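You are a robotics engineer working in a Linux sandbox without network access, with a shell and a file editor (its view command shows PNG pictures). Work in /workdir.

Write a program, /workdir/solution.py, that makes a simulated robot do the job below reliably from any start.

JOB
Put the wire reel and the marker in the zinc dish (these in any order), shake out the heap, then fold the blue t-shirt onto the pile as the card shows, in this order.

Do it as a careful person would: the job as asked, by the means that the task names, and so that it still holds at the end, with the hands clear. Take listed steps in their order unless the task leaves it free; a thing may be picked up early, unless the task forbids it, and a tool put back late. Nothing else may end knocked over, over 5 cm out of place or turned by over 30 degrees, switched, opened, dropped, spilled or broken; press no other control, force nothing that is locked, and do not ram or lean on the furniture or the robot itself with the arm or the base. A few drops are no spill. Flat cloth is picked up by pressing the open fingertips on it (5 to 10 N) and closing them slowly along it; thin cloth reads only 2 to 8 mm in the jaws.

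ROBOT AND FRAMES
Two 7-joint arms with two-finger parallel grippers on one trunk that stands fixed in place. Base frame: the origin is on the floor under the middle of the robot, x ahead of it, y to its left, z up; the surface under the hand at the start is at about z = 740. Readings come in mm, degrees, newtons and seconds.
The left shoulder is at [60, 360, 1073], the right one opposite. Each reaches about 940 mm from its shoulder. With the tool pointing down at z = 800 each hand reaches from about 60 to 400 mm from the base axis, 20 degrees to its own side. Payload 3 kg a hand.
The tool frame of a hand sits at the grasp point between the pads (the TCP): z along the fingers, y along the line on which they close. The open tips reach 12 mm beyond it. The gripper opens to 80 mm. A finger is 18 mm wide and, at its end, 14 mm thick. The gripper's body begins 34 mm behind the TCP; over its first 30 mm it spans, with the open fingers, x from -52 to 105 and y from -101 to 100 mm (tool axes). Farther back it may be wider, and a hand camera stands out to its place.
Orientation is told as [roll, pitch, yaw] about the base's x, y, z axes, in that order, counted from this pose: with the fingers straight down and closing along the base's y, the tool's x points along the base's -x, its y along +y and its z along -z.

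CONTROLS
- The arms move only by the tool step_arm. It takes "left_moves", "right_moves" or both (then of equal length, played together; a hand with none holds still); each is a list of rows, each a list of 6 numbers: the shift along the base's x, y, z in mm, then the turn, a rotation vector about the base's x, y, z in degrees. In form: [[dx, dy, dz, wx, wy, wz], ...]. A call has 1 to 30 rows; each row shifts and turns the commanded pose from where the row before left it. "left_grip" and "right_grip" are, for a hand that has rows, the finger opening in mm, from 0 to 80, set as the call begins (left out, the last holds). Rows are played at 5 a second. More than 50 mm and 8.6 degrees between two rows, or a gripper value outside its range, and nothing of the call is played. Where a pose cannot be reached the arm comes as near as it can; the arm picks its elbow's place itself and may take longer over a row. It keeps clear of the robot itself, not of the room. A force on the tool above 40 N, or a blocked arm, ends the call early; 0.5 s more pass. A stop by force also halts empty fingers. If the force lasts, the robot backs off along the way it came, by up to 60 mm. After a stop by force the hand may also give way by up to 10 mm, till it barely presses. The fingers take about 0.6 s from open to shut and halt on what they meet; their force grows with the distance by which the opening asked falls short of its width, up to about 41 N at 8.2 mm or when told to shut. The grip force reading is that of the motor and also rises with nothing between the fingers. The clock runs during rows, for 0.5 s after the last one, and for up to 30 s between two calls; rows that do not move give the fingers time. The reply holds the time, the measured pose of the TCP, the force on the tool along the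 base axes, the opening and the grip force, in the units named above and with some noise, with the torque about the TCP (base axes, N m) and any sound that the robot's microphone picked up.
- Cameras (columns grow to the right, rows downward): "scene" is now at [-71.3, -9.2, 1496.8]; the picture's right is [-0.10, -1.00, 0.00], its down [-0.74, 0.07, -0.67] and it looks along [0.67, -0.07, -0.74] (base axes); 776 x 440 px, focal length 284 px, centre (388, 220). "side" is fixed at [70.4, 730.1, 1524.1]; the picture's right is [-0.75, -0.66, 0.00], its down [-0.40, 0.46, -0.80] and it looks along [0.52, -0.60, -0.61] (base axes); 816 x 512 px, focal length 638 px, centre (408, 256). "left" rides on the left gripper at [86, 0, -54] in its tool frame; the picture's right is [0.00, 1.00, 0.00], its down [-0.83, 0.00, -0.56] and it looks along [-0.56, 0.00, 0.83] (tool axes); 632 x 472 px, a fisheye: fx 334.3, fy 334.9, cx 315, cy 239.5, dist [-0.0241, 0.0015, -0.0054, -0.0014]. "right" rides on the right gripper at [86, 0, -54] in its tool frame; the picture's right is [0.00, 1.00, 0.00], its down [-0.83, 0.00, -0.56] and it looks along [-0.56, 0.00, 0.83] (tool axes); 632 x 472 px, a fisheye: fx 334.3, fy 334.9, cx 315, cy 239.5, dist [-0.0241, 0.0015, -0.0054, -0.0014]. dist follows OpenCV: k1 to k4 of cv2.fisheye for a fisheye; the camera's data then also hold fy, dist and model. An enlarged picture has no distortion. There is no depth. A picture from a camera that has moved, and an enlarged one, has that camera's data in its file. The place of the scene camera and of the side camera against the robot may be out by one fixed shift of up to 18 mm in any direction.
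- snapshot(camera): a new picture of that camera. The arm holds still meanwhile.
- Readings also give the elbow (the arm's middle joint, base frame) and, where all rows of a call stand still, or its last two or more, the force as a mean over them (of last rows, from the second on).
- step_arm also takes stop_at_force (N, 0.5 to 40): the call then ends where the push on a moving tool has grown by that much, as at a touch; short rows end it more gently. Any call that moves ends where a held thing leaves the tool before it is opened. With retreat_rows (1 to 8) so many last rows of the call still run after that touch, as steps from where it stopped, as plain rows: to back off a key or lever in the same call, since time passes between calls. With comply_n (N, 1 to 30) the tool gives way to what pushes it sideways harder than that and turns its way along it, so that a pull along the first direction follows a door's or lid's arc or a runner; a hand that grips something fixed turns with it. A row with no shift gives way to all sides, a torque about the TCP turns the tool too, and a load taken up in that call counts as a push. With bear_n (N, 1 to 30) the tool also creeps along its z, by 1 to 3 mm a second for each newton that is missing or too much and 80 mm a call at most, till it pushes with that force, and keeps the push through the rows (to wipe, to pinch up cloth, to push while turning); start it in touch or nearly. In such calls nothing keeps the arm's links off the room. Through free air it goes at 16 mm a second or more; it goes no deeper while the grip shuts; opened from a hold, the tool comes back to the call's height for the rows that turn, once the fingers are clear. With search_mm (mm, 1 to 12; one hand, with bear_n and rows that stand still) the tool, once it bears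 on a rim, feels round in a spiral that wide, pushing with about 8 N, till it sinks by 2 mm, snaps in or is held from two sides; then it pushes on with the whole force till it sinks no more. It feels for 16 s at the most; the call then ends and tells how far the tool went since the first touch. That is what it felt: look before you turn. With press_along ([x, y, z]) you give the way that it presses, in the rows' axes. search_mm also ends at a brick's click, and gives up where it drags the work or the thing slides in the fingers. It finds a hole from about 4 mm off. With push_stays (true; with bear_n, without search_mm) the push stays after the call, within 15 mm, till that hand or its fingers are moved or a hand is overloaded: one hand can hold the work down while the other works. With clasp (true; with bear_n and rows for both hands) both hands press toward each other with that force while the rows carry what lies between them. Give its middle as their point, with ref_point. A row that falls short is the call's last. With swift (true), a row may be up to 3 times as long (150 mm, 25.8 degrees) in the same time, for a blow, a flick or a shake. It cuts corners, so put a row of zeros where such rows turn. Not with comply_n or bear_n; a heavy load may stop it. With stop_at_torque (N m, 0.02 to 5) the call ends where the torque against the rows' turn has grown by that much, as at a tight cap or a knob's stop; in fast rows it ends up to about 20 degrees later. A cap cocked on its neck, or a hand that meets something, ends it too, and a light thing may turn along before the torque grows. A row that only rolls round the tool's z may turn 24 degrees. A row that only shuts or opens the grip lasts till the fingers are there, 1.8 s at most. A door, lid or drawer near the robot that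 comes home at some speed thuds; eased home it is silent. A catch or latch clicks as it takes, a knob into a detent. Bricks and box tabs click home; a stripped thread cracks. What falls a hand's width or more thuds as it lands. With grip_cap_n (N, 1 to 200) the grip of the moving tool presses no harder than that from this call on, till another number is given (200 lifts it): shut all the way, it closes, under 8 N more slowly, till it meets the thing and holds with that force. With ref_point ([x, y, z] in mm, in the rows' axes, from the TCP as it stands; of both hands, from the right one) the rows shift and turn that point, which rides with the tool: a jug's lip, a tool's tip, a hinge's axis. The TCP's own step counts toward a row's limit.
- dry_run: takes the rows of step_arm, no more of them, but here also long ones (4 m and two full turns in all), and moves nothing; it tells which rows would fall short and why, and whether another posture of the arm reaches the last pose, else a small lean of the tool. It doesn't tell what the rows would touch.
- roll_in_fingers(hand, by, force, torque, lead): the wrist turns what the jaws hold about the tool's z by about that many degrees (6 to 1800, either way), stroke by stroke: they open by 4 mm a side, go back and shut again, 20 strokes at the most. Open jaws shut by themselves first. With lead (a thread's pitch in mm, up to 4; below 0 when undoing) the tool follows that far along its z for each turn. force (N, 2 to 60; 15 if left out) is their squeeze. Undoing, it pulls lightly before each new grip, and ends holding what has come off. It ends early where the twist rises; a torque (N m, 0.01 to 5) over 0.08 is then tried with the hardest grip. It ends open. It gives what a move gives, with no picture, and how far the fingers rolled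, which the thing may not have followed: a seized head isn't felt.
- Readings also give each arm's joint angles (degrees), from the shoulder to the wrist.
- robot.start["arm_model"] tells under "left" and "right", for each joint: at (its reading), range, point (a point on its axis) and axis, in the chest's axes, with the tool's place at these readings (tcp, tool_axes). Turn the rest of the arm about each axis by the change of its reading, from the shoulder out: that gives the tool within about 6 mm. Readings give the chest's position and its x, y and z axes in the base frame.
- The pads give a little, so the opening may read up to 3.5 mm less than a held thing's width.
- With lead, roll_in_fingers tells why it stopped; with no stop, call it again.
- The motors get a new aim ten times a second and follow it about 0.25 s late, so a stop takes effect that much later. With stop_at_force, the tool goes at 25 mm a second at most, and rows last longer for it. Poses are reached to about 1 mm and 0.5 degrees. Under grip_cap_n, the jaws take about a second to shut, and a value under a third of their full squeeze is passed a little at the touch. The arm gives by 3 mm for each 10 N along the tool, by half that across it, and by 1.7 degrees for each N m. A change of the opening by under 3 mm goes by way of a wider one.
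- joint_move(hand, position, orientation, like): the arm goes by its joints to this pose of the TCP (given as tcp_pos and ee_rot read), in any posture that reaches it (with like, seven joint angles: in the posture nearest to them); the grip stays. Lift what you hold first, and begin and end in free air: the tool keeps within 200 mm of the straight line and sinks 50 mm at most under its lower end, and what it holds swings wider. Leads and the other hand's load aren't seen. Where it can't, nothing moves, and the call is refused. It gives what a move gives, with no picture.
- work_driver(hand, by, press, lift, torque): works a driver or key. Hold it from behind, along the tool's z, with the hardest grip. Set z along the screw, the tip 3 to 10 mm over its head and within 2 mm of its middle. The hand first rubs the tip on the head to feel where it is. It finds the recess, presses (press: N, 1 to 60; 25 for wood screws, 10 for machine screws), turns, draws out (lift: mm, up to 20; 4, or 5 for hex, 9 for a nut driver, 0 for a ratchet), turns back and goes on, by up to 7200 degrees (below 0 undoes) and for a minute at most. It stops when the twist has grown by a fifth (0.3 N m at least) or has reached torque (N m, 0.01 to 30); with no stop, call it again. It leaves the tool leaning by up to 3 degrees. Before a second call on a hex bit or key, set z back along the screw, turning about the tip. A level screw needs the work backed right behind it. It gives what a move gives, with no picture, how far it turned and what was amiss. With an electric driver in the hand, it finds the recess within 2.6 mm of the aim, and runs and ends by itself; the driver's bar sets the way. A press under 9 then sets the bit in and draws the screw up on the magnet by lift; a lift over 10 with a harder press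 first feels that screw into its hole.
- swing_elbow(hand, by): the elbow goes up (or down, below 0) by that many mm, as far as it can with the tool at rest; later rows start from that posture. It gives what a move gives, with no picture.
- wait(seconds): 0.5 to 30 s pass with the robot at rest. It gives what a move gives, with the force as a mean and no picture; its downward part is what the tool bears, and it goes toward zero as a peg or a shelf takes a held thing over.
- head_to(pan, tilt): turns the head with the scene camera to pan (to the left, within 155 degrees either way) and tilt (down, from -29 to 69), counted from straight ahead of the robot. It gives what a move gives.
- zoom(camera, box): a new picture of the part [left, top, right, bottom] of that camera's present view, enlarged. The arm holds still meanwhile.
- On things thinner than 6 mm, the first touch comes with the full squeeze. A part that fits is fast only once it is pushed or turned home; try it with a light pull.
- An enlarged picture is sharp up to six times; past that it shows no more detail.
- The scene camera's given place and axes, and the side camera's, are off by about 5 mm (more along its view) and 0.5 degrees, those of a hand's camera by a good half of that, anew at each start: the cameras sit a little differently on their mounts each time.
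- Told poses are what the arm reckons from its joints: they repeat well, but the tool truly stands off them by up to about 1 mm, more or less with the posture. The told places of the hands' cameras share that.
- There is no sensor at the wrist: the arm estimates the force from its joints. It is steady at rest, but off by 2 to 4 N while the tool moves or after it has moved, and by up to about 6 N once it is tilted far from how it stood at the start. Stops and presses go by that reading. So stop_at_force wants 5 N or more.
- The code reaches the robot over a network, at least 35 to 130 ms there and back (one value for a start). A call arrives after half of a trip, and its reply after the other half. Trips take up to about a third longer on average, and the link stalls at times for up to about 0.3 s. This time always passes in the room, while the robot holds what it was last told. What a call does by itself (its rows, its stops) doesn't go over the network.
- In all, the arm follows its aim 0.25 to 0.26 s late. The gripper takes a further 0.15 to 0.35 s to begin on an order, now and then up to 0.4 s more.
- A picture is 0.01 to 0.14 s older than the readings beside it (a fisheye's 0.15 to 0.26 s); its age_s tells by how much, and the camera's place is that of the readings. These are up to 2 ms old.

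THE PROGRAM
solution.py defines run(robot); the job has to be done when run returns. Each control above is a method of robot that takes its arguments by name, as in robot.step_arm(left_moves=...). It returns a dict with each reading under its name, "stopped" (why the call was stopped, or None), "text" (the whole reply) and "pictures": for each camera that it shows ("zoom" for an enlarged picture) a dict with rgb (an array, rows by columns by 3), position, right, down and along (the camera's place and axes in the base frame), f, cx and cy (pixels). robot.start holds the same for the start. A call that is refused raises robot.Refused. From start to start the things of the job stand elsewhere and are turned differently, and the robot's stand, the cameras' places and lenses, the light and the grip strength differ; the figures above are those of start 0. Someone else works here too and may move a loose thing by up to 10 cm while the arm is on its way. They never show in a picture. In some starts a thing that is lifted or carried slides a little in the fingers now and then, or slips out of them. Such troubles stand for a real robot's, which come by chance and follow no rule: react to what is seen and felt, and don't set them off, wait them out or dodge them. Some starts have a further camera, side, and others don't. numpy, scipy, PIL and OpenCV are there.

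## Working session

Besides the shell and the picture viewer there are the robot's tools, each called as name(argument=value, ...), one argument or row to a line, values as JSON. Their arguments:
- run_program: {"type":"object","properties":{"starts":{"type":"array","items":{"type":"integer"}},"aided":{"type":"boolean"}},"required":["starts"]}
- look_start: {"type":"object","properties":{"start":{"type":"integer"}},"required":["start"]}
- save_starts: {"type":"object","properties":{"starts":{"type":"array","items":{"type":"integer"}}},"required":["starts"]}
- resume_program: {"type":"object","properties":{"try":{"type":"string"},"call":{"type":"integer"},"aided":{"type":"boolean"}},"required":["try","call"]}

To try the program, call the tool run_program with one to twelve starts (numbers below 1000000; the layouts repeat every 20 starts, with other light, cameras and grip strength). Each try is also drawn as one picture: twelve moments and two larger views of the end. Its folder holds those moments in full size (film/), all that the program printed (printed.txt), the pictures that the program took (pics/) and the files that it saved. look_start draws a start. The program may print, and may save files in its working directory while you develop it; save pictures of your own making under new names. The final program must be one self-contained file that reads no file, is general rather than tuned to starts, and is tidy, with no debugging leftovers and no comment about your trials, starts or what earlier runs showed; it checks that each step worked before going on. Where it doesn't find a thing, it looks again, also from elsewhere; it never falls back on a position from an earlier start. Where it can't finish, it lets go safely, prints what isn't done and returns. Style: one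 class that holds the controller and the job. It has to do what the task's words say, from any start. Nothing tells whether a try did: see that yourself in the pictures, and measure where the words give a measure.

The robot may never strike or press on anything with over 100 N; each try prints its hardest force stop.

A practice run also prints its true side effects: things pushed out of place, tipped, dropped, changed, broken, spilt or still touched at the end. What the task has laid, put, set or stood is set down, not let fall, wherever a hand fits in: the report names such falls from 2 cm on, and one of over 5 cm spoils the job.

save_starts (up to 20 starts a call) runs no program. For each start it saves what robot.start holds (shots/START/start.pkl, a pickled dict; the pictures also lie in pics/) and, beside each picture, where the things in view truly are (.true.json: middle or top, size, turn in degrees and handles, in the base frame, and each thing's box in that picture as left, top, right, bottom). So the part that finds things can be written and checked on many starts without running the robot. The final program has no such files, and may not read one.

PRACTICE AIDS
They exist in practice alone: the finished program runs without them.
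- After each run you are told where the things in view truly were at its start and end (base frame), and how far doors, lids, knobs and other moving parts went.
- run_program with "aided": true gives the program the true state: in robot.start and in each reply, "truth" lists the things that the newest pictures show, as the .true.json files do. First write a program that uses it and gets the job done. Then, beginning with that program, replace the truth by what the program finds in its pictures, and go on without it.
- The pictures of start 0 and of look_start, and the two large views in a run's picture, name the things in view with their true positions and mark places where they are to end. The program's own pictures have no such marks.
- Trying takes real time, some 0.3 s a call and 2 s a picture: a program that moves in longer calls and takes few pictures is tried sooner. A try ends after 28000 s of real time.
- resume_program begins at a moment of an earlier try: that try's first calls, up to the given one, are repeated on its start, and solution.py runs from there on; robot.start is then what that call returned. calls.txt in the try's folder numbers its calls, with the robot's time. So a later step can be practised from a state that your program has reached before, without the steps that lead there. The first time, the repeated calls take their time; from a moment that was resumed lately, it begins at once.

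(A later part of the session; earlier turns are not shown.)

```bash
cd /workdir/dev/sim; cat cloth.py; cat world.py; cat ex.py u2.py vs.sh; head -30 jit.py
```

```text
import numpy as np
from jit import jit
from scipy.spatial import Delaunay
import cv2
f32=np.float32;i32=np.int32
DT=0.0008;TH=4.0;MARG=9.0;CELL=0.05
HALF=[(76,0),(95,18),(216,70),(369,188),(280,312),(245,275),(245,680)]
def pattern(h=15):
    def line(a,b):
        a,b=np.array(a,float),np.array(b,float);n=max(1,round(np.linalg.norm(b-a)/h));return [a+(b-a)*k/n for k in range(n)]
    panels=[]
    for drop in(22,):
        P=[];seam=[]
        side=[];ss=[]
        for k in range(len(HALF)-1):
            L=line(HALF[k],HALF[k+1]);side+=L;ss+=[True]+[k!=3]*(len(L)-1)
        side.append(np.array(HALF[-1],float));ss.append(True)
        hem=line(HALF[-1],(-245,680))[1:]
        n=13 if drop>50 else 9
        neck=[np.array([-76*np.cos(t),drop*np.sin(t)]) for t in np.linspace(0,np.pi,n+1)[1:-1]] if drop>50 else [np.array([u,drop*(1-(u/76)**2)]) for u in np.linspace(-76,76,n+1)[1:-1]]
        B=np.array(side+hem+[p*[-1,1] for p in side[::-1]]+neck);seam=ss+[False]*len(hem)+ss[::-1]+[False]*len(neck)
        G=np.array([(i*h*.866,(j+.5*(i&1))*h) for i in range(-30,31) for j in range(45)])+np.random.default_rng(drop).normal(0,.9,(61*45,2))
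        G=np.array([g for g in G if cv2.pointPolygonTest(B.astype(f32),tuple(g),True)>h*.55])
        Q=np.r_[B,G];T=Delaunay(Q).simplices
        T=np.array([t for t in T if cv2.pointPolygonTest(B.astype(f32),tuple(Q[t].mean(0)),True)>1])
        panels.append((Q,T,np.array(seam+[False]*len(G))))
    UV=[];idx={};TT=[];TP=[]
    for s,(Q,T,seam) in zip((1,-1),panels):
        m=[]
        for q,z in zip(Q,seam):
            k=(round(q[0],2),round(q[1],2),s)
            if k not in idx: idx[k]=len(UV);UV.append((*q,k[2],0))
            m.append(idx[k])
        T=np.array(m)[T];TT.append(T if s>0 else T[:,::-1]);TP+=[s]*len(T)
    UV=np.array(UV);T=np.concatenate(TT);TP=np.array(TP)
    return UV,T,TP
@jit
def gen(P:'V',n:'i',T:'I',nt:'i',UV:'V',TU:'V',H:'I',NX:'I',CI:'I',CB:'V',CN:'V',cap:'i',OH:'I',ON:'I',OS:'V',NH:'I',NN:'I',NS:'V',E:'V',mem:'f',cmax:'f'):
    for i in range(32768):
        H[i]=-1
    for i in range(n):
        q=P[i]*CELL+100.0
        k=((int(X(q))&31)<<10)|((int(Y(q))&31)<<5)|(int(Z(q))&31)
        NX[i]=H[k]
        H[k]=i
        NH[i]=-1
    m=0
    for t in range(nt):
        ia=T[t*3]
        ib=T[t*3+1]
        ic=T[t*3+2]
        a=P[ia]
        e1=P[ib]-a
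        e2=P[ic]-a
        nn=cross(e1,e2)
        l=dot(nn,nn)
        if l<300.0:
            continue
        g1=cross(e2,nn)/l
        g2=cross(nn,e1)/l
        nn=nn*rsqrt(l)
        ex=abs(nn)*MARG+2.0
        lo=(min(min(e1,e2),0.0)+a-ex)*CELL+100.0
        hi=(max(max(e1,e2),0.0)+a+ex)*CELL+101.0
        tu=TU[t]
        z0=int(Z(lo))
        z1=int(Z(hi))
        for x in range(int(X(lo)),int(X(hi))):
            for y in range(int(Y(lo)),int(Y(hi))):
                k=((x&31)<<10)|((y&31)<<5)
                for z in range(z0,z1):
                    j=H[k|(z&31)]
                    while j>=0:
                        i=j
                        j=NX[j]
                        p=P[i]-a
                        b1=dot(p,g1)
                        b2=dot(p,g2)
                        b0=1.0-b1-b2
                        d=dot(p,nn)
                        if min(min(b0,b1),min(b2,MARG-abs(d)-0.14))<-0.14:
                            continue
                        u=UV[i]-tu
                        r=X(u)*X(u)+Y(u)*Y(u)
                        if abs(Z(u))<1.5:
                            if r<700.0:
                                continue
                        s=1.0
                        if d<0.0:
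                            s=-1.0
                        lim=cmax
                        if abs(Z(u))>1.5 and r<900.0:
                            s=-1.0
                            lim=0.6
                        elif abs(d)<mem:
                            o=OH[i]
                            best=700.0
                            while o>=0:
                                w=OS[o]-tu
                                r=X(w)*X(w)+Y(w)*Y(w)+Z(w)*Z(w)*1000.0
                                if r<best:
                                    best=r
                                    s=W(w)
                                o=ON[o]
                        if m<cap:
                            NS[m]=tu+E[3]*s
                            NN[m]=NH[i]
                            NH[i]=m
                            CI[m*4]=i
                            CI[m*4+1]=ia
                            CI[m*4+2]=ib
                            CI[m*4+3]=ic
                            CB[m]=E[0]*b0+E[1]*b1+E[2]*b2+E[3]*lim
                            CN[m]=nn*s
                            m+=1
    return m
@jit
def boxes(P:'V',n:'i',B:'V',nb:'i',BI:'I'):
    m=0
    for b in range(nb):
        c=B[b*6]
        ax=B[b*6+1]
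        ay=B[b*6+2]
        az=B[b*6+3]
        h=B[b*6+4]
        hx=X(h)+16.0
        hy=Y(h)+16.0
        hz=Z(h)+16.0
        for i in range(n):
            p=P[i]-c
            if abs(dot(p,az))<hz and abs(dot(p,ax))<hx and abs(dot(p,ay))<hy:
                BI[m*2]=i
                BI[m*2+1]=b*6
                m+=1
    return m
@jit
def step(P:'V',O:'V',Wt:'F',n:'i',EI:'I',EL:'F',ne:'i',HI:'I',HK:'V',nh:'i',CI:'I',CB:'V',CN:'V',nc:'i',B:'V',nb:'i',BI:'I',nbi:'i',N:'V',E:'V',steps:'i',damp:'f',drag:'f',mu:'f',bend:'f',comp:'f'):
    g=E[2]*(9810.0*DT*DT)
    for it in range(steps):
        for b in range(nb):
            B[b*6]=B[b*6]+B[b*6+5]
        for i in range(n):
            p=P[i]
            v=p-O[i]
            O[i]=p
            if Wt[i]>0.0:
                q=N[i]
                d=dot(q,v)
                v=v*damp-g-q*(d*abs(d)*drag)
            P[i]=p+v
        if (it&1)==0:
            for k in range(nh):
                i=HI[k*4]
                j=HI[k*4+1]
                ib=HI[k*4+2]
                ic=HI[k*4+3]
                h=HK[k]
                v=(P[i]*X(h)+P[j]*Y(h)+P[ib]*Z(h)+P[ic]*W(h))*bend
                P[i]-=v*X(h)*Wt[i]
                P[j]-=v*Y(h)*Wt[j]
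                P[ib]-=v*Z(h)*Wt[ib]
                P[ic]-=v*W(h)*Wt[ic]
        for k in range(ne):
            i=EI[k*2]
            j=EI[k*2+1]
            p=P[i]
            q=P[j]
            v=p-q
            wi=Wt[i]
            wj=Wt[j]
            d=1.0-EL[k]*rsqrt(dot(v,v)+0.01)
            v=v*(max(d,d*comp)*rcp(wi+wj+0.0001))
            P[i]=p-v*wi
            P[j]=q+v*wj
        for k in range(nc):
            i=CI[k*4]
            j=CI[k*4+1]
            ib=CI[k*4+2]
            ic=CI[k*4+3]
            h=CB[k]
            b0=X(h)
            b1=Y(h)
            b2=Z(h)
            q=CN[k]
            p=P[i]-P[j]*b0-P[ib]*b1-P[ic]*b2
            d=TH-dot(p,q)
            if d>0.0:
                v=p-(O[i]-O[j]*b0-O[ib]*b1-O[ic]*b2)
                vn=dot(v,q)
                d=min(min(d,W(h)),max(0.02-vn,0.0))
                v=v-q*vn
                v=q*d-v*min(1.0,mu*d*rsqrt(dot(v,v)+1e-12))
                wi=Wt[i]
                wj=Wt[j]*b0
                wb=Wt[ib]*b1
                wc=Wt[ic]*b2
                v=v*rcp(max(wi+wj*b0+wb*b1+wc*b2,0.5))
                P[i]+=v*wi
                P[j]-=v*wj
                P[ib]-=v*wb
                P[ic]-=v*wc
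        for k in range(nbi):
            i=BI[k*2]
            b=BI[k*2+1]
            p=P[i]-B[b]
            h=B[b+4]
            b0=dot(p,B[b+1])
            b1=dot(p,B[b+2])
            b2=dot(p,B[b+3])
            wi=abs(b0)-X(h)
            wj=abs(b1)-Y(h)
            d=abs(b2)-Z(h)
            if max(max(wi,wj),d)<0.0 and Wt[i]>0.0:
                if d>wi and d>wj:
                    q=B[b+3]*(b2/(abs(b2)+1e-9))
                elif wi>wj:
                    q=B[b+1]*(b0/(abs(b0)+1e-9))
                    d=wi
                else:
                    q=B[b+2]*(b1/(abs(b1)+1e-9))
                    d=wj
                v=P[i]-O[i]-B[b+5]
                vn=dot(v,q)
                d=min(-d,max(0.05-vn,0.0))
                v=v-q*vn
                P[i]+=q*d-v*min(1.0,W(h)*d*rsqrt(dot(v,v)+1e-12))
    vn=0.0
    for i in range(n):
        v=P[i]-O[i]
        vn=max(vn,dot(v,v))
    return int(sqrt(vn)*1000.0)
@jit
def normals(P:'V',N:'V',n:'i',T:'I',TU:'V',nt:'i'):
    for i in range(n):
        N[i]=0.0
    for t in range(nt):
        a=T[t*3]
        b=T[t*3+1]
        c=T[t*3+2]
        q=cross(P[b]-P[a],P[c]-P[a])*Z(TU[t])
        N[a]+=q
        N[b]+=q
        N[c]+=q
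    for i in range(n):
        N[i]=N[i]*rsqrt(dot(N[i],N[i])+1e-6)
class Cloth:
    def __init__(s,c=13,mu=.5,h=15):
        UV,T,TP=pattern(h);s.UV=UV.astype(f32);s.T=np.ascontiguousarray(T,i32);s.TP=TP;s.n=n=len(UV)
        s.TU=s.UV[T].mean(1);s.TU[:,2]=TP
        ed={}
        for t,p in zip(T,TP):
            for k in range(3): ed.setdefault((*sorted((t[k],t[(k+1)%3])),p),[]).append(t[(k+2)%3])
        E=np.array(sorted({k[:2] for k in ed}));rng=np.random.default_rng(0)
        s.EI=np.ascontiguousarray(E[rng.permutation(len(E))],i32);Q=UV[:,:2]
        s.EL=np.linalg.norm(Q[s.EI[:,0]]-Q[s.EI[:,1]],axis=1).astype(f32)
        H=np.array([(k[0],k[1],*o) for k,o in ed.items() if len(o)==2]);H=H[rng.permutation(len(H))]
        cr=lambda a,b:abs(a[:,0]*b[:,1]-a[:,1]*b[:,0]);cot=lambda a,b:(a*b).sum(1)/cr(a,b)
        x0,x1,x2,x3=Q[H.T];c01=cot(x1-x0,x2-x0);c02=cot(x1-x0,x3-x0);c03=cot(x0-x1,x2-x1);c04=cot(x0-x1,x3-x1)
        K=np.stack([c03+c04,c01+c02,-c01-c03,-c02-c04],1)*np.sqrt(1/((cr(x1-x0,x2-x0)+cr(x1-x0,x3-x0))/2))[:,None]
        s.HI=np.ascontiguousarray(H,i32);s.HK=K.astype(f32);s.bend=c**3*9810/(.866*h*h)*DT*DT*2
        s.P=np.zeros((n,4),f32);s.P[:,:2]=Q;s.P[:,2]=UV[:,2]*TH/2;s.O=s.P.copy();s.W=np.ones(n,f32);s.N=s.P*0
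        s.cap=cap=120000;s.H=np.zeros(32768,i32);s.NX=np.zeros(n,i32);s.CI=np.zeros(cap*4,i32);s.CB=np.zeros((cap,4),f32);s.CN=s.CB.copy()
        s.mem=[(np.full(n,-1,i32),np.zeros(cap,i32),np.zeros((cap,4),f32)) for _ in range(2)];s.E=np.eye(4,dtype=f32)
        s.BI=np.zeros(n*2*24,i32);s.mu=mu;s.damp=1-.8*DT;s.drag=.004;s.comp=.05;s.speed=0;s.run=99;s.age=0;s.nc=0;s.keep=4.;s.cmax=.6
    def advance(s,steps,B,pins=None,target=None):
        """B: boxes (nb*6,4); pins move to target in these steps"""
        s.W[:]=1
        if pins is not None and len(pins):
            s.W[pins]=0;s.O[pins,:3]=s.P[pins,:3]-(target-s.P[pins,:3])/steps
        normals(s.P,s.N,s.n,s.T,s.TU,len(s.T));nb=len(B)//6
        while steps>0:
            k=min(steps,max(2,min(12,int(3.5/(s.speed+1e-3))//2*2)))
            if s.run>1.5 or s.age>60:
                s.mem=s.mem[::-1];s.run=s.age=0
                s.nc=gen(s.P,s.n,s.T,len(s.T),s.UV,s.TU,s.H,s.NX,s.CI,s.CB,s.CN,s.cap,*s.mem[0],*s.mem[1],s.E,s.keep,s.cmax)
            nbi=boxes(s.P,s.n,B,nb,s.BI)
            s.speed=step(s.P,s.O,s.W,s.n,s.EI,s.EL,len(s.EL),s.HI,s.HK,len(s.HI),s.CI,s.CB,s.CN,s.nc,B,nb,s.BI,nbi,s.N,s.E,k,s.damp,s.drag,s.mu,s.bend,s.comp)/1000
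            s.run+=s.speed*k;s.age+=k;steps-=k
def box(c,h,R=np.eye(3),mu=.5,v=(0,0,0)):
    b=np.zeros((6,4),f32);b[0,:3]=c;b[1:4,:3]=R.T;b[4,:3]=h;b[4,3]=mu;b[5,:3]=v;return b
@jit
def raster(S:'V',A:'V',T:'I',nt:'i',D:'F',O:'V',w:'i',h:'i'):
    for t in range(nt):
        a=S[T[t*3]]
        b=S[T[t*3+1]]
        c=S[T[t*3+2]]
        lo=min(min(a,b),c)
        hi=max(max(a,b),c)
        if Z(lo)<=0.0 or X(hi)<0.0 or Y(hi)<0.0:
            continue
        b=b-a
        c=c-a
        d=X(b)*Y(c)-Y(b)*X(c)
        if abs(d)<1e-6:
            continue
        d=1.0/d
        aa=A[T[t*3]]
        ab=A[T[t*3+1]]-aa
        ac=A[T[t*3+2]]-aa
        x0=max(0,int(X(lo)))
        x1=min(w,int(X(hi))+1)
        for y in range(max(0,int(Y(lo))),min(h,int(Y(hi))+1)):
            py=y-Y(a)
            for x in range(x0,x1):
                px=x-X(a)
                u=(px*Y(c)-py*X(c))*d
                v=(py*X(b)-px*Y(b))*d
                if min(min(u,v),1.0-u-v)>-0.001:
                    z=Z(a+b*u+c*v)
                    k=y*w+x
                    if z>D[k]:
                        D[k]=z
                        O[k]=aa+ab*u+ac*v
    return 0
"""Stand-in for the robot: same calls, rough physics."""
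import numpy as np,cv2,json,pickle,os,sys
from scipy.spatial.transform import Rotation as Rot
from cloth import *
sys.path.insert(0,'/workdir/dev')
from cam import project
R0=np.diag([-1.,1,-1]);HS=('left','right');TICK=24*DT
def rv(v): return cv2.Rodrigues(np.asarray(v,float))[0]
def vr(R): return Rot.from_matrix(R).as_rotvec()
def rz(a): return rv([0,0,np.radians(a)])
MODEL=pickle.load(open('/workdir/shots/3/start.pkl','rb'))['arm_model']
class Arm:
    def __init__(s,h):
        m=MODEL[h];s.at=np.radians(m['at']);s.pt=np.array(m['point'])+[0,0,1073];s.ax=np.array(m['axis']);s.ax/=np.linalg.norm(s.ax,axis=1)[:,None]
        s.tcp=np.array(m['tcp'])+[0,0,1073];s.R=Rot.from_matrix(np.array(m['tool_axes']).T).as_matrix();s.lim=np.radians(m['range'])
    def fk(s,q):
        R=np.eye(3);t=np.zeros(3);P=[];A=[]
        for p,a,d in zip(s.pt,s.ax,q-s.at):
            w=R@p+t;P.append(w);A.append(R@a);R=R@rv(a*d);t=w-R@p
        return R@s.tcp+t,R@s.R,np.array(P),np.array(A)
    def ik(s,q,p,R,n=25,pull=.03):
        q=q.copy();home=np.radians([0,-10,0,120,0,66,0])
        for k in range(n):
            t,Q,P,A=s.fk(q);e=np.r_[p-t,vr(R@Q.T)*300]
            if k>2 and abs(e).max()<.2: break
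            J=np.r_[np.cross(A,t-P).T,A.T*300]
            for _ in range(2):
                Ji=J.T@np.linalg.inv(J@J.T+np.eye(6)*(60+np.linalg.norm(e)*30));d=Ji@e
                if k<2:
                    u=(q-s.lim.mean(1))/(np.ptp(s.lim,axis=1)/2)
                    d+=(np.eye(7)-Ji@J)@((home-q)*[1,1,1,0,.5,0,.2]*pull-u**9*.5)
                out=(q+d<s.lim[:,0])|(q+d>s.lim[:,1])
                if not out.any(): break
                J[:,out]=0
            q=np.clip(q+d*min(1,.3/abs(d).max()),s.lim[:,0],s.lim[:,1])
        return q
def quad(o,a,b,col,step=60):
    o,a,b=[np.array(v,float) for v in(o,a,b)];n,m=[max(1,int(np.linalg.norm(v)/step)) for v in(a,b)]
    P=(o+np.linspace(0,1,n+1)[:,None,None]*a+np.linspace(0,1,m+1)[None,:,None]*b).reshape(-1,3)
    i=(np.arange(n)[:,None]*(m+1)+np.arange(m)).ravel();T=np.r_[np.c_[i,i+1,i+m+1],np.c_[i+1,i+m+2,i+m+1]]
    N=np.cross(a,b);sh=.6+.4*abs(N[2])/np.linalg.norm(N)
    return P,T,np.tile([*(np.array(col)*sh),0],(len(P),1))
def cube(c,h,R,col,step=60):
    M=[]
    for k in range(3):
        a,b,n=[R[:,(k+j)%3]*h[(k+j)%3] for j in range(3)]
        M+=[quad(c-a-b+n*e,2*a,2*b,col,step) for e in(1,-1)]
    return M
def tube(a,b,r,col,cap=1):
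    a,b=np.array(a,float),np.array(b,float);d=b-a;L=np.linalg.norm(d);d/=L;u=np.cross(d,[.3,.5,.81]);u/=np.linalg.norm(u);v=np.cross(d,u)
    pr=[(-r*cap,0),(-.7*r*cap,.7*r)]+[(x,r) for x in np.linspace(0,L,5)]+[(L+.7*r*cap,.7*r),(L+r*cap,0)];t=np.linspace(0,2*np.pi,17)
    P=np.concatenate([a+d*x+q*(np.cos(t)[:,None]*u+np.sin(t)[:,None]*v) for x,q in pr]);i=(np.arange(8)[:,None]*17+np.arange(16)).ravel()
    return P,np.r_[np.c_[i,i+1,i+17],np.c_[i+1,i+18,i+17]],np.tile([*col,0.],(len(P),1))
< truncated lines 368-494 >
...he held thing left the tool';end=t+.5
            s.slipped=False
            if t>=end and any(abs(s.w[h]-max(s.want[h],s.closing[h] or 0))>.1 for h in hs) and t<T[-1]+1.8: end=t+.1
        for h in hs:
            if s.p[h][2]<860 and s.p[h][2]<s.floor(h,s.p[h],s.R[h])+.5: s.F[h][2]+=7
            if why or bear: s.q[h]=s.arm[h].ik(s.q[h],s.p[h],s.R[h])
        return why
    def rows(s,k,dry=False):
        hs=[h for h in HS if k.get(h+'_moves') is not None];M={h:np.array(k[h+'_moves'],float) for h in hs};n=len(M[hs[0]]);f=3 if k.get('swift') else 1
        if not 1<=n<=30 or any(len(m)!=n for m in M.values()): raise Refused('rows')
        if not dry and any(np.linalg.norm(m[:,:3],axis=1).max()>50*f or np.linalg.norm(m[:,3:],axis=1).max()>8.6*f for m in M.values()): raise Refused('row too long')
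        if k.get('swift') and k.get('bear_n'): raise Refused('swift with bear')
        cur={h:(s.p[h],s.R[h]) for h in hs};q=dict(s.q);path=[];short={}
        for r in range(n):
            pose={};T=.2
            for h in hs:
                m=M[h][r];cur[h]=(cur[h][0]+m[:3],rv(np.radians(m[3:]))@cur[h][1]);pose[h]=cur[h]
                if m.any():
                    q1=s.arm[h].ik(q[h],*cur[h]);T=max(T,abs(q1-q[h]).max()/1.7);q[h]=q1;p,R=s.arm[h].fk(q1)[:2]
                    e=np.linalg.norm(p-cur[h][0])
                    if e>3: short[h]=f'{h} hand out of reach: row {r+1} short by {e:.0f} mm at {cur[h][0].round()} q{np.degrees(q1).round()}';pose[h]=(p,R)
                    if k.get('stop_at_force'): T=max(T,np.linalg.norm(m[:3])/25)
                elif path: pose[h]=path[-1][1][h]
            path.append((T,pose))
        return hs,path,q,list(short.values())
    def step_arm(s,**k):
        hs,path,q,short=s.rows(k);s.q=q
        for h in hs:
            g=k.get(h+'_grip')
            if g is not None:
                if not 0<=g<=80: raise Refused('grip')
                s.want[h]=g
                if s.pin[h] is None and not s.held[h]: s.closing[h]=None
        s.notes+=short
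        return s.reply(s.play(path,k.get('stop_at_force'),bool(k.get('bear_n'))),'\n'.join(short))
    def dry_run(s,**k): return dict(stopped=None,pictures={},text='\n'.join(s.rows(k,True)[3]))
    def joint_move(s,hand,position,orientation,like=None):
        a=s.arm[hand];R=Rot.from_euler('xyz',orientation,degrees=True).as_matrix()@R0;q0=s.q[hand];q=a.ik(q0 if like is None else np.radians(like),np.array(position,float),R,100,0)
        if np.linalg.norm(a.fk(q)[0]-position)>3: raise Refused('unreachable')
        n=int(abs(q-q0).max()/.2)+2;s.q[hand]=q
        return s.reply(s.play([(.2,{hand:a.fk(q0+(q-q0)*(k+1)/n)[:2]}) for k in range(n)]))
    def swing_elbow(s,hand,by): return s.wait(1)
    def wait(s,seconds):
        for _ in range(int(seconds/TICK)): s.tick({})
        return s.reply()
    def head_to(s,pan,tilt): s.pan,s.tilt=pan,tilt;return s.wait(1.3)
    def bare(s): return {k:v for k,v in s.wait(.08).items() if k in('stopped','text','truth')}
    def snapshot(s,camera): o=s.bare();o['pictures']={camera:s.picture(camera)};return o
    def zoom(s,camera,box): o=s.bare();o['pictures']={'zoom':s.picture(camera,box)};return o
    def reply(s,why=None,text=''):
        o=dict(stopped=why,text=text+('\n'+why if why else ''),time_s=round(s.t,1),pictures={});o['head pan, tilt']=[s.pan,s.tilt];o['chest position']=[0,0,1073.];o['chest axes']=np.eye(3).tolist()
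        for h in HS:
            o.update({h+'_tcp_pos':s.p[h].round(1).tolist(),h+'_ee_rot':Rot.from_matrix(s.R[h]@R0).as_euler('xyz',degrees=True).round(1).tolist(),h+'_wrist_force':(s.F[h]+s.rng.normal(0,1,3)).round(1).tolist(),h+'_gripper_width':round(float(s.w[h]),1),h+'_gripper_force':30.*(s.want[h]<s.w[h]),h+'_joint angles':np.degrees(s.q[h]).round(1).tolist(),h+'_elbow':s.arm[h].fk(s.q[h])[2][3].round().tolist()})
        if s.aided:
            pt=lambda u,v:s.at(u,v).round().tolist();P=s.c.P
            o['truth']=[dict(name=n,centre=b['p'].tolist(),yaw=np.degrees(np.arctan2(b['R'][1,0],b['R'][0,0]))) for n,b in s.obj.items()]+[dict(name='odds dish',top=s.dish.tolist()),dict(name='folded blue t-shirt',centre=(s.pile+[0,0,9]).tolist(),yaw=-90+np.degrees(vr(s.pR)[2])),
                dict(name='blue t-shirt',centre=P[:,:3].mean(0).round().tolist(),own_corners=[pt(-245,680),pt(245,680),pt(350,215),pt(-350,215)],neck=pt(0,22),top_z=float(P[:,2].max().round()),lies_open=0)]
        return o
    def at(s,u,v): return s.c.P[np.hypot(s.c.UV[:,0]-u,s.c.UV[:,1]-v).argmin(),:3].astype(float)
    def camera(s,name):
        if name=='scene':
            a,t=np.radians([s.tilt-13.5,s.tilt]);Z=rz(s.pan)
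            return dict(position=[-164,0,1561.3]+Z@[114*np.cos(a),0,-114*np.sin(a)],right=Z@[0,-1,0],down=Z@[-np.sin(t),0,-np.cos(t)],along=Z@[np.cos(t),0,-np.sin(t)],f=s.f,cx=388.,cy=220.),(440,776)
        R=s.R[name]
        return dict(position=s.p[name]+R@[86,0,-54],right=R@[0,1,0],down=R@[-.8256,0,-.5643],along=R@[-.5643,0,.8256],f=334.3,fy=334.9,cx=315.,cy=239.5,dist=np.array([-.0241,.0015,-.0054,-.0014]),model='fisheye'),(472,632)
    def meshes(s,arms=True):
        C=s.c;M=[s.room]
        for n,o in s.obj.items(): M+=[tube(o['p']-o['R'][:,2]*14,o['p']+o['R'][:,2]*14,24,(215,95,30),0)] if n=='wire reel' else [tube(o['p']-o['R'][:,0]*55,o['p']+o['R'][:,0]*55,9,(215,170,30),0)]
        for h in HS*arms:
            p,R=s.p[h],s.R[h];P=s.arm[h].fk(s.q[h])[2];W=(225,218,212)
            M+=[tube(P[0]-[0,0,300],P[0],75,W),tube(P[0],P[2],66,W),tube(P[2],P[3],72,W),tube(P[3],P[4],56,W),tube(P[4],p-R[:,2]*210,50,W),tube(p-R[:,2]*210,p-R[:,2]*135,42,W)]+cube(p+R@[0,0,-72],[28,98,30],R,W,25)
            for e in(1,-1): M+=cube(p+R@[0,e*(s.w[h]/2+7),-2],[9,7,14],R,(45,42,42),10)+cube(p+R@[0,e*(s.w[h]/2+12),-29],[9,9,13],R,W,10)
        return M
    def render(s,c,shape,arms=True):
        C=s.c;Q=C.P[C.T,:3];n=np.cross(Q[:,1]-Q[:,0],Q[:,2]-Q[:,0]);front=((c['position']-Q[:,0])*n).sum(1)<0
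        N=C.N[C.T,:3];sh=.55+.55*abs(N@[-.45,.2,.87]);A=np.concatenate([C.UV[C.T,:2],sh[...,None],np.broadcast_to(np.where(front,1,2)[:,None,None],(len(Q),3,1))],2)
        P,T,A=join(s.meshes(arms)+[(Q.reshape(-1,3),np.arange(len(Q)*3).reshape(-1,3),A.reshape(-1,4))])
        d=P-c['position'];r=np.linalg.norm(d,axis=1);z=d@c['along'];S=np.zeros((len(P),4),f32);S[:,:2]=np.clip(project(c,P),-3000,4000);S[:,2]=np.where((z>r*.28)&(r>20),1000/r,-1)
        O=np.zeros((*shape,4),f32);O[...,:3]=(170,128,112);raster(S,A.astype(f32),np.ascontiguousarray(T,i32),len(T),np.zeros(shape,f32),O,shape[1],shape[0])
        im=O[...,:3].copy();m=O[...,3]>.5;o=O[m]
        im[m]=np.where(o[:,3:]<1.5,TEX[np.clip(o[:,1],0,699).astype(int),np.clip(o[:,0]+400,0,799).astype(int)],BLUE)*o[:,2:3]
        return im
    def picture(s,name,box=None):
        c,shape=s.camera(name)
        if box is not None:
            from cam import rays
            b=np.array(box,float).reshape(2,2)
            if name!='scene':
                r=rays(c,b);b=np.c_[r@c['right'],r@c['down']]/(r@c['along'])[:,None];c={k:v for k,v in c.items() if k not in('fy','dist','model')}
            else: b=(b-[c['cx'],c['cy']])/c['f']
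            f=min(shape[1]/np.ptp(b[:,0]),shape[1]/np.ptp(b[:,1]));shape=tuple(int(np.ptp(b[:,k])*f) for k in(1,0));c.update(f=f,cx=-b[0,0]*f,cy=-b[0,1]*f)
        dp,dR=s.err[name];t=dict(c);Bs=np.stack([c['right'],c['down'],c['along']],1);t['right'],t['down'],t['along']=(Bs@dR).T;t['position']=c['position']+(dp if name=='scene' else Bs@dp)
        im=cv2.GaussianBlur(s.render(t,shape),(0,0),.7)*s.gain+s.rng.normal(0,2,(*shape,3));c['rgb']=np.clip(im,0,255).astype(np.uint8);c['age_s']=.1;s.k+=1
        if s.out: cv2.imwrite(f'{s.out}/{s.k:03d}_{name}.jpg',c['rgb'][:,:,::-1])
        return c
    def view(s,at=None,half=480,n=420,side=False):
        at=np.array([600,-130+s.off,740.]) if at is None else np.array(at,float)
        c=dict(position=at+[0,0,6000],right=np.array([0,-1.,0]),down=np.array([-1.,0,0]),along=np.array([0,0,-1.]),f=6000*n/2/half,cx=n*.65,cy=n/2)
        if side: c.update(position=at+[-3000,0,1500],down=np.array([-.447,0,-.894]),along=np.array([.894,0,-.447]),f=3354*n/2/half)
        return s.render(c,(n,int(n*1.3)),False).clip(0,255).astype(np.uint8)[:,:,::-1].copy()
    def score(s):
        L=(s.c.P[:,:3]-s.pile)@s.pR;lo,hi=L.min(0),L.max(0);N=s.c.N[np.hypot(s.c.UV[:,0],s.c.UV[:,1]-200)<40,2].mean()
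        return dict(far=round(hi[0]-186),near=round(-186-lo[0]),left=round(hi[1]-143),right=round(-143-lo[1]),top=round(hi[2]-19),printup=round(-float(N),1),neck=((s.at(0,22)-s.pile)@s.pR)[:2].round().tolist(),indish=[bool(abs(o['p']-s.dish)[:2].max()<60) for o in s.obj.values()])
import sys,os,time,copy
sys.path.insert(0,'/workdir/dev/sim');from world import *
from sheet import sheet
def loadjob(parts=None):
    import glob
    src=''.join(open(f).read() for f in sorted(glob.glob('/workdir/dev/p/[a-y]_*.py')))
    g={'__name__':'job','P':lambda *a:print(*[np.round(x).astype(int).tolist() if isinstance(x,np.ndarray) else round(x,1) if isinstance(x,float) else x for x in a])};open('/tmp/job_all.py','w').write(src);exec(compile(src,'/tmp/job_all.py','exec'),g);return g
box_=box;G=loadjob();globals().update({k:v for k,v in G.items() if k not in('project','__name__','__builtins__')})
def disp(im): return np.ascontiguousarray(im[::-1,::-1])
def px(p): c=to_cells(p);return (int(GRID.shape[1]-1-c[1]),int(GRID.shape[0]-1-c[0]))
def edges(r,n=300):
    """top view with the true boundary drawn: red top edge, green hem, yellow sleeve ends"""
    im=r.view(at=(600,r.off*.5-60,740),half=440,n=n);P=r.c.P;U=r.c.UV
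    f=lambda p:(int(n*.65-(p[1]-r.off*.5+60)*n/880),int(n/2-(p[0]-600)*n/880))
    for uv,col in[((76,0),(0,0,255)),((216,70),(255,0,255)),((369,188),(0,255,255)),((280,312),(0,160,160)),((245,680),(0,255,0))]:
        for s in(1,-1): cv2.circle(im,f(r.at(s*uv[0],uv[1])),3,col,-1)
    return im
def clear(r):
    for o in r.obj.values(): o['p']=r.dish+[0,0,10]
    j=Job(r);j.lane=min(0,max(-70,r.pile[1]+140+515));j.taken|=(GRID[...,1]<r.pile[1]+152)&(GRID[...,0]<680)|(GRID[...,1]<-330+r.off)&(GRID[...,0]>850);return j
class Trace:
    """prints calls and keeps a film"""
    def __init__(s,r,verbose=1): s.r=r;s.start=r.start;s.Refused=Refused;s.v=verbose;s.film=[];s.n=0
    def __getattr__(s,name):
        def f(**k):
            r=s.r;n0=len(r.notes);o=getattr(r,name)(**k);s.n+=1;fr=sys._getframe(1);st=[]
            while fr and len(st)<2:
                if fr.f_code.co_name not in('call','move','carry','stand','snapshot','<listcomp>','<dictcomp>','<module>'): st.append(fr.f_code.co_name)
                fr=fr.f_back
            hs=[h for h in HS if h+'_moves' in k];I=lambda v:','.join('%d'%round(x) for x in v)
            if hs and (s.v or len(r.notes)>n0):
                print(f'#{s.n} {r.t:.0f} {"<".join(st)}',*[f"{h[0]}:{I(r.p[h])}"+(f" [{I(r.c.UV[r.pin[h][0],:2].mean(0))}]" if r.pin[h] is not None else '') for h in hs],*r.notes[n0:][:2])
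            if hs and s.v:
                c=dict(position=np.array([1040,420,1560.]),f=150,cx=100,cy=100);c['along']=unit([420,-30,1120]-c['position']);c['right']=unit(np.cross(c['along'],[0,0,1]));c['down']=np.cross(c['along'],c['right'])
                im=r.render(c,(200,200)).clip(0,255).astype(np.uint8)[:,:,::-1].copy();cv2.putText(im,str(s.n),(3,14),0,.5,(0,255,0),1);s.film.append(im)
            return o
        return f
SV=[];_sv=G['side_view']
def side_view_spy(picture,top,width=210.):
    P_,m,seen=_sv(picture,top,width);im=(255*(sample(picture,P_)[0][:,:,::-1]/255.)**.65).astype(np.uint8).copy()
    cv2.drawContours(im,cv2.findContours(m.astype(np.uint8),0,1)[0],-1,(0,255,0),1)
    SV.append(cv2.resize(im,None,fx=.6,fy=.6));return P_,m,seen
G['side_view']=side_view_spy
from ex import *
ims=[];V=int(os.environ.get('V',0))
def setup(j,st):
    j.first=HANDS[st%2];j.holdings=[(170,15),(200,0)];j.rounds=4;j.turns=6;j.fold_opening=36;j.fold_closing=0;j.slack=6;j.sleeve_v=230;j.hem_v=640;j.tucks=2;j.pull_lean=20;j.pull_n=18;j.pull_step=15
for st in map(int,sys.argv[2:]):
    t0=time.time();r=Robot(st,c=18,flat=eval(os.environ.get('FLAT','None')));j=clear(r);j.robot=T=Trace(r,V);setup(j,st);row=[]
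    look=j.look
    def spy(*a):
        m=look(*a)
        if (not a or a[0]==750) and (r.t>10 or 'FLAT' in os.environ): row.append(edges(r,170))
        return m
    j.look=spy
    try:
        F=j.shake_out();print(st,F,round(r.t));r.c.keep=4;r.c.cmax=.3
        j.fold_sides(F);L=j.fold_hem(F)
        d=j.lane-350-r.pile[1];r.pile[1]+=d;r.fixed[1]=box_(r.pile,[186,143,21],r.pR);j.pile=(r.pile[:2]-[12,0],np.array([345,275]),0)
        P_=r.room[0];m=(P_[:,0]<670)&(P_[:,2]>739)&(P_[:,2]<780)&(np.arange(len(P_))>len(P_)-900)&(P_[:,1]<-300+r.off)&(P_[:,0]>250);P_[m,1]+=d
        j.onto_pile(F,L);r.wait(1);row.append(edges(r,170));print(r.score(),r.t)
    except Failed as e: print(st,'FAILED',e,round(r.t))
    ims+=(row[-12:]+[row[0]*0]*12)[:6 if len(row)<7 else 12];print(round(time.time()-t0),'s')
cv2.imwrite(f'/workdir/dev/out/a{sys.argv[1]}.png',sheet(T.film[:36],9) if V else sheet(ims,6))
if SV: cv2.imwrite('/workdir/dev/out/sv.png',sheet(SV[:24],12))
python3 -c "
import cv2,sys,numpy as np;a=np.vstack([cv2.imread('/workdir/dev/out/a%s.png'%k) for k in sys.argv[2:]]);f=float(sys.argv[1]);cv2.imwrite('/workdir/dev/out/a.png',cv2.resize(a,None,fx=f,fy=f,interpolation=cv2.INTER_AREA))" "$@"
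"""Tiny Python-subset -> x86-64 compiler. Types: int, float (a vec4; scalars are broadcast), arrays 'V' 'F' 'I'."""
import ast, inspect, ctypes, mmap, struct, textwrap, numpy as np
IT=[0,1,2,6,7,8]      # int temporaries
IV=[3,12,13,14,15,9,10,11]
NT=7                  # xmm temporaries 0..6
class C:
    def __init__(s,fn):
        s.g=fn.__globals__; s.f=ast.parse(textwrap.dedent(inspect.getsource(fn))).body[0]
        s.args=[(a.arg,a.annotation.value) for a in s.f.args.args]
        s.reg={}; s.use={}; s.gen()
        u=sorted(s.use,key=lambda k:-s.use[k])
        s.reg=dict(zip([k for k in u if s.ty[k]=='f'],range(NT,32)))
        s.reg.update(zip([k for k in u if s.ty[k]!='f'],IV))
        s.gen()
    def e(s,*b): s.b+=bytes(b)
    def modrm(s,r,m):
        if isinstance(m,int): s.e(0xC0|(r&7)<<3|m&7); return
        if m[0]=='c': s.e((r&7)<<3|5); s.cf.append((len(s.b),m[1])); s.b+=b'\0'*4; return
        b,i,sc,d=m
        s.e(0x80|(r&7)<<3|4, (sc<<6)|((4 if i is None else i&7)<<3)|b&7); s.b+=struct.pack('<i',d)
    def xb(s,m,v=False):
        if isinstance(m,int): return (m>>4&1 if v else 0),m>>3&1
        if m[0]=='c': return 0,0
        return (0 if m[1] is None else m[1]>>3),m[0]>>3
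    def I(s,op,r,m,w=1):
        X,B=s.xb(m); s.e(0x40|w<<3|(r>>3)<<2|X<<1|B,*op); s.modrm(r,m)
    def V(s,op,r,v,m,mm=1,pp=0,w=0,imm=None):
        X,B=s.xb(m,True)
        if imm is not None and not isinstance(m,int): assert m[0]!='c'
        s.e(0x62,(~r>>3&1)<<7|(1-X)<<6|(1-B)<<5|(~r>>4&1)<<4|mm,w<<7|(~v&15)<<3|4|pp,(~v>>4&1)<<3,op); s.modrm(r,m)
```

```bash
cd /workdir; for s in 0 1 2 3 4; do echo == $s; ls runs/013_start$s | tr '\n' ' '; echo; grep -n -i -B1 "itself\|own\|other arm\|short" runs/013_start$s/log.txt | cut -c1-330 | head -12; done
```

```text
== 0
calls.txt film film.png log.txt pics printed.txt solution.py 
15-#15 t26.1|36 carry<take_lowest 9  l:540,350,1080 F0,1,0 w80.1 r[0,0,-34] q[-9,-12,10,131,2,61,-34] r:600,0,1595 F0,1,2 w0.0 r[0,-57,34] q[165,-26,-94,47,-47,71,13]
16:     ! right hand out of reach, approached as far as the arm can: row 9 (row 9: joint 1 at its end (1 is at the shoulder); short by 6.0 mm and 1.0 degrees)
--
25-#24 t37.9|58 carry<take_neck 8  r:601,-2,1440 F0,1,1 w0.0 r[0,-28,33] q[164,-30,-94,54,-43,91,16]
26:     ! right hand out of reach, approached as far as the arm can: row 1 (row 1: joint 1 at its end (1 is at the shoulder); short by 30.0 mm and 4.0 degrees)
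== 1
calls.txt film film.png log.txt pics printed.txt solution.py 
15-#15 t24.0|33 carry<take_lowest 9  l:599,0,1597 F0,0,1 w0.0 r[1,-58,-34] q[164,-26,-94,48,-47,70,14] r:421,-350,1080 F0,0,0 w80.0 r[0,0,34] q[4,-34,-2,150,-1,64,-31]
16:     ! left hand out of reach, approached as far as the arm can: row 9 (row 9: joint 1 at its end (1 is at the shoulder); short by 3.0 mm and 0.0 degrees)
--
25-#24 t35.7|55 carry<take_neck 8  l:600,1,1441 F0,0,2 w0.0 r[0,-28,-34] q[164,-30,-94,54,-43,91,15]
26:     ! left hand out of reach, approached as far as the arm can: row 1 (row 1: joint 1 at its end (1 is at the shoulder); short by 28.0 mm and 4.0 degrees)
--
33-#31 t43.4|70 carry<take_neck 3  r:745,-220,991 F-2,-1,2 w80.0 r[0,-75,123] q[161,-85,-113,26,4,114,-103]
34:     ! right hand out of reach, approached as far as the arm can: row 3 (row 3: the arm is stretched; short by 92.0 mm and 7.0 degrees)
== 2
calls.txt film film.png log.txt pics printed.txt solution.py 
15-#15 t24.9|33 carry<take_lowest 9  l:481,309,1079 F1,0,-1 w79.8 r[0,0,-34] q[-13,-23,19,140,8,62,-33] r:598,-2,1595 F2,-4,-1 w0.0 r[0,-57,34] q[164,-26,-94,48,-47,71,14]
16:     ! right hand out of reach, approached as far as the arm can: row 9 (row 9: joint 1 at its end (1 is at the shoulder); short by 6.0 mm and 1.0 degrees)
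--
26-#25 t41.9|59 carry<take_neck 3  l:488,48,961 F0,1,-2 w79.8 r[-1,-75,-45] q[42,1,-8,149,164,46,-171]
27:     ! left hand out of reach, approached as far as the arm can: row 3 (row 3: joint 5 at its end (1 is at the shoulder); short by 31.0 mm and 0.0 degrees)
== 3
calls.txt film film.png log.txt pics printed.txt solution.py 
== 4
calls.txt film film.png log.txt pics printed.txt solution.py 
18-#18 t38.0|45 carry<take_neck 2  l:742,153,1081 F0,-1,-2 w79.9 r[1,-75,-123] q[5,74,-28,20,97,125,-103]
19:     ! left hand out of reach, approached as far as the arm can: row 2 (row 2: the arm is stretched; short by 95.0 mm and 7.0 degrees)
--
36-#34 t80.7|96 carry<swap_hands 14  l:288,-69,909 F-1,-2,-1 w0.0 r[0,0,33] q[164,-23,-103,138,-34,42,119] r:732,-150,901 F-2,-1,1 w0.0 r[0,0,125] q[17,38,0,89,0,53,-108]
37:     ! left hand out of reach, approached as far as the arm can: row 11 (row 11: joint 1, 7 at its end (1 is at the shoulder); short by 10.0 mm and 1.0 degrees)
```

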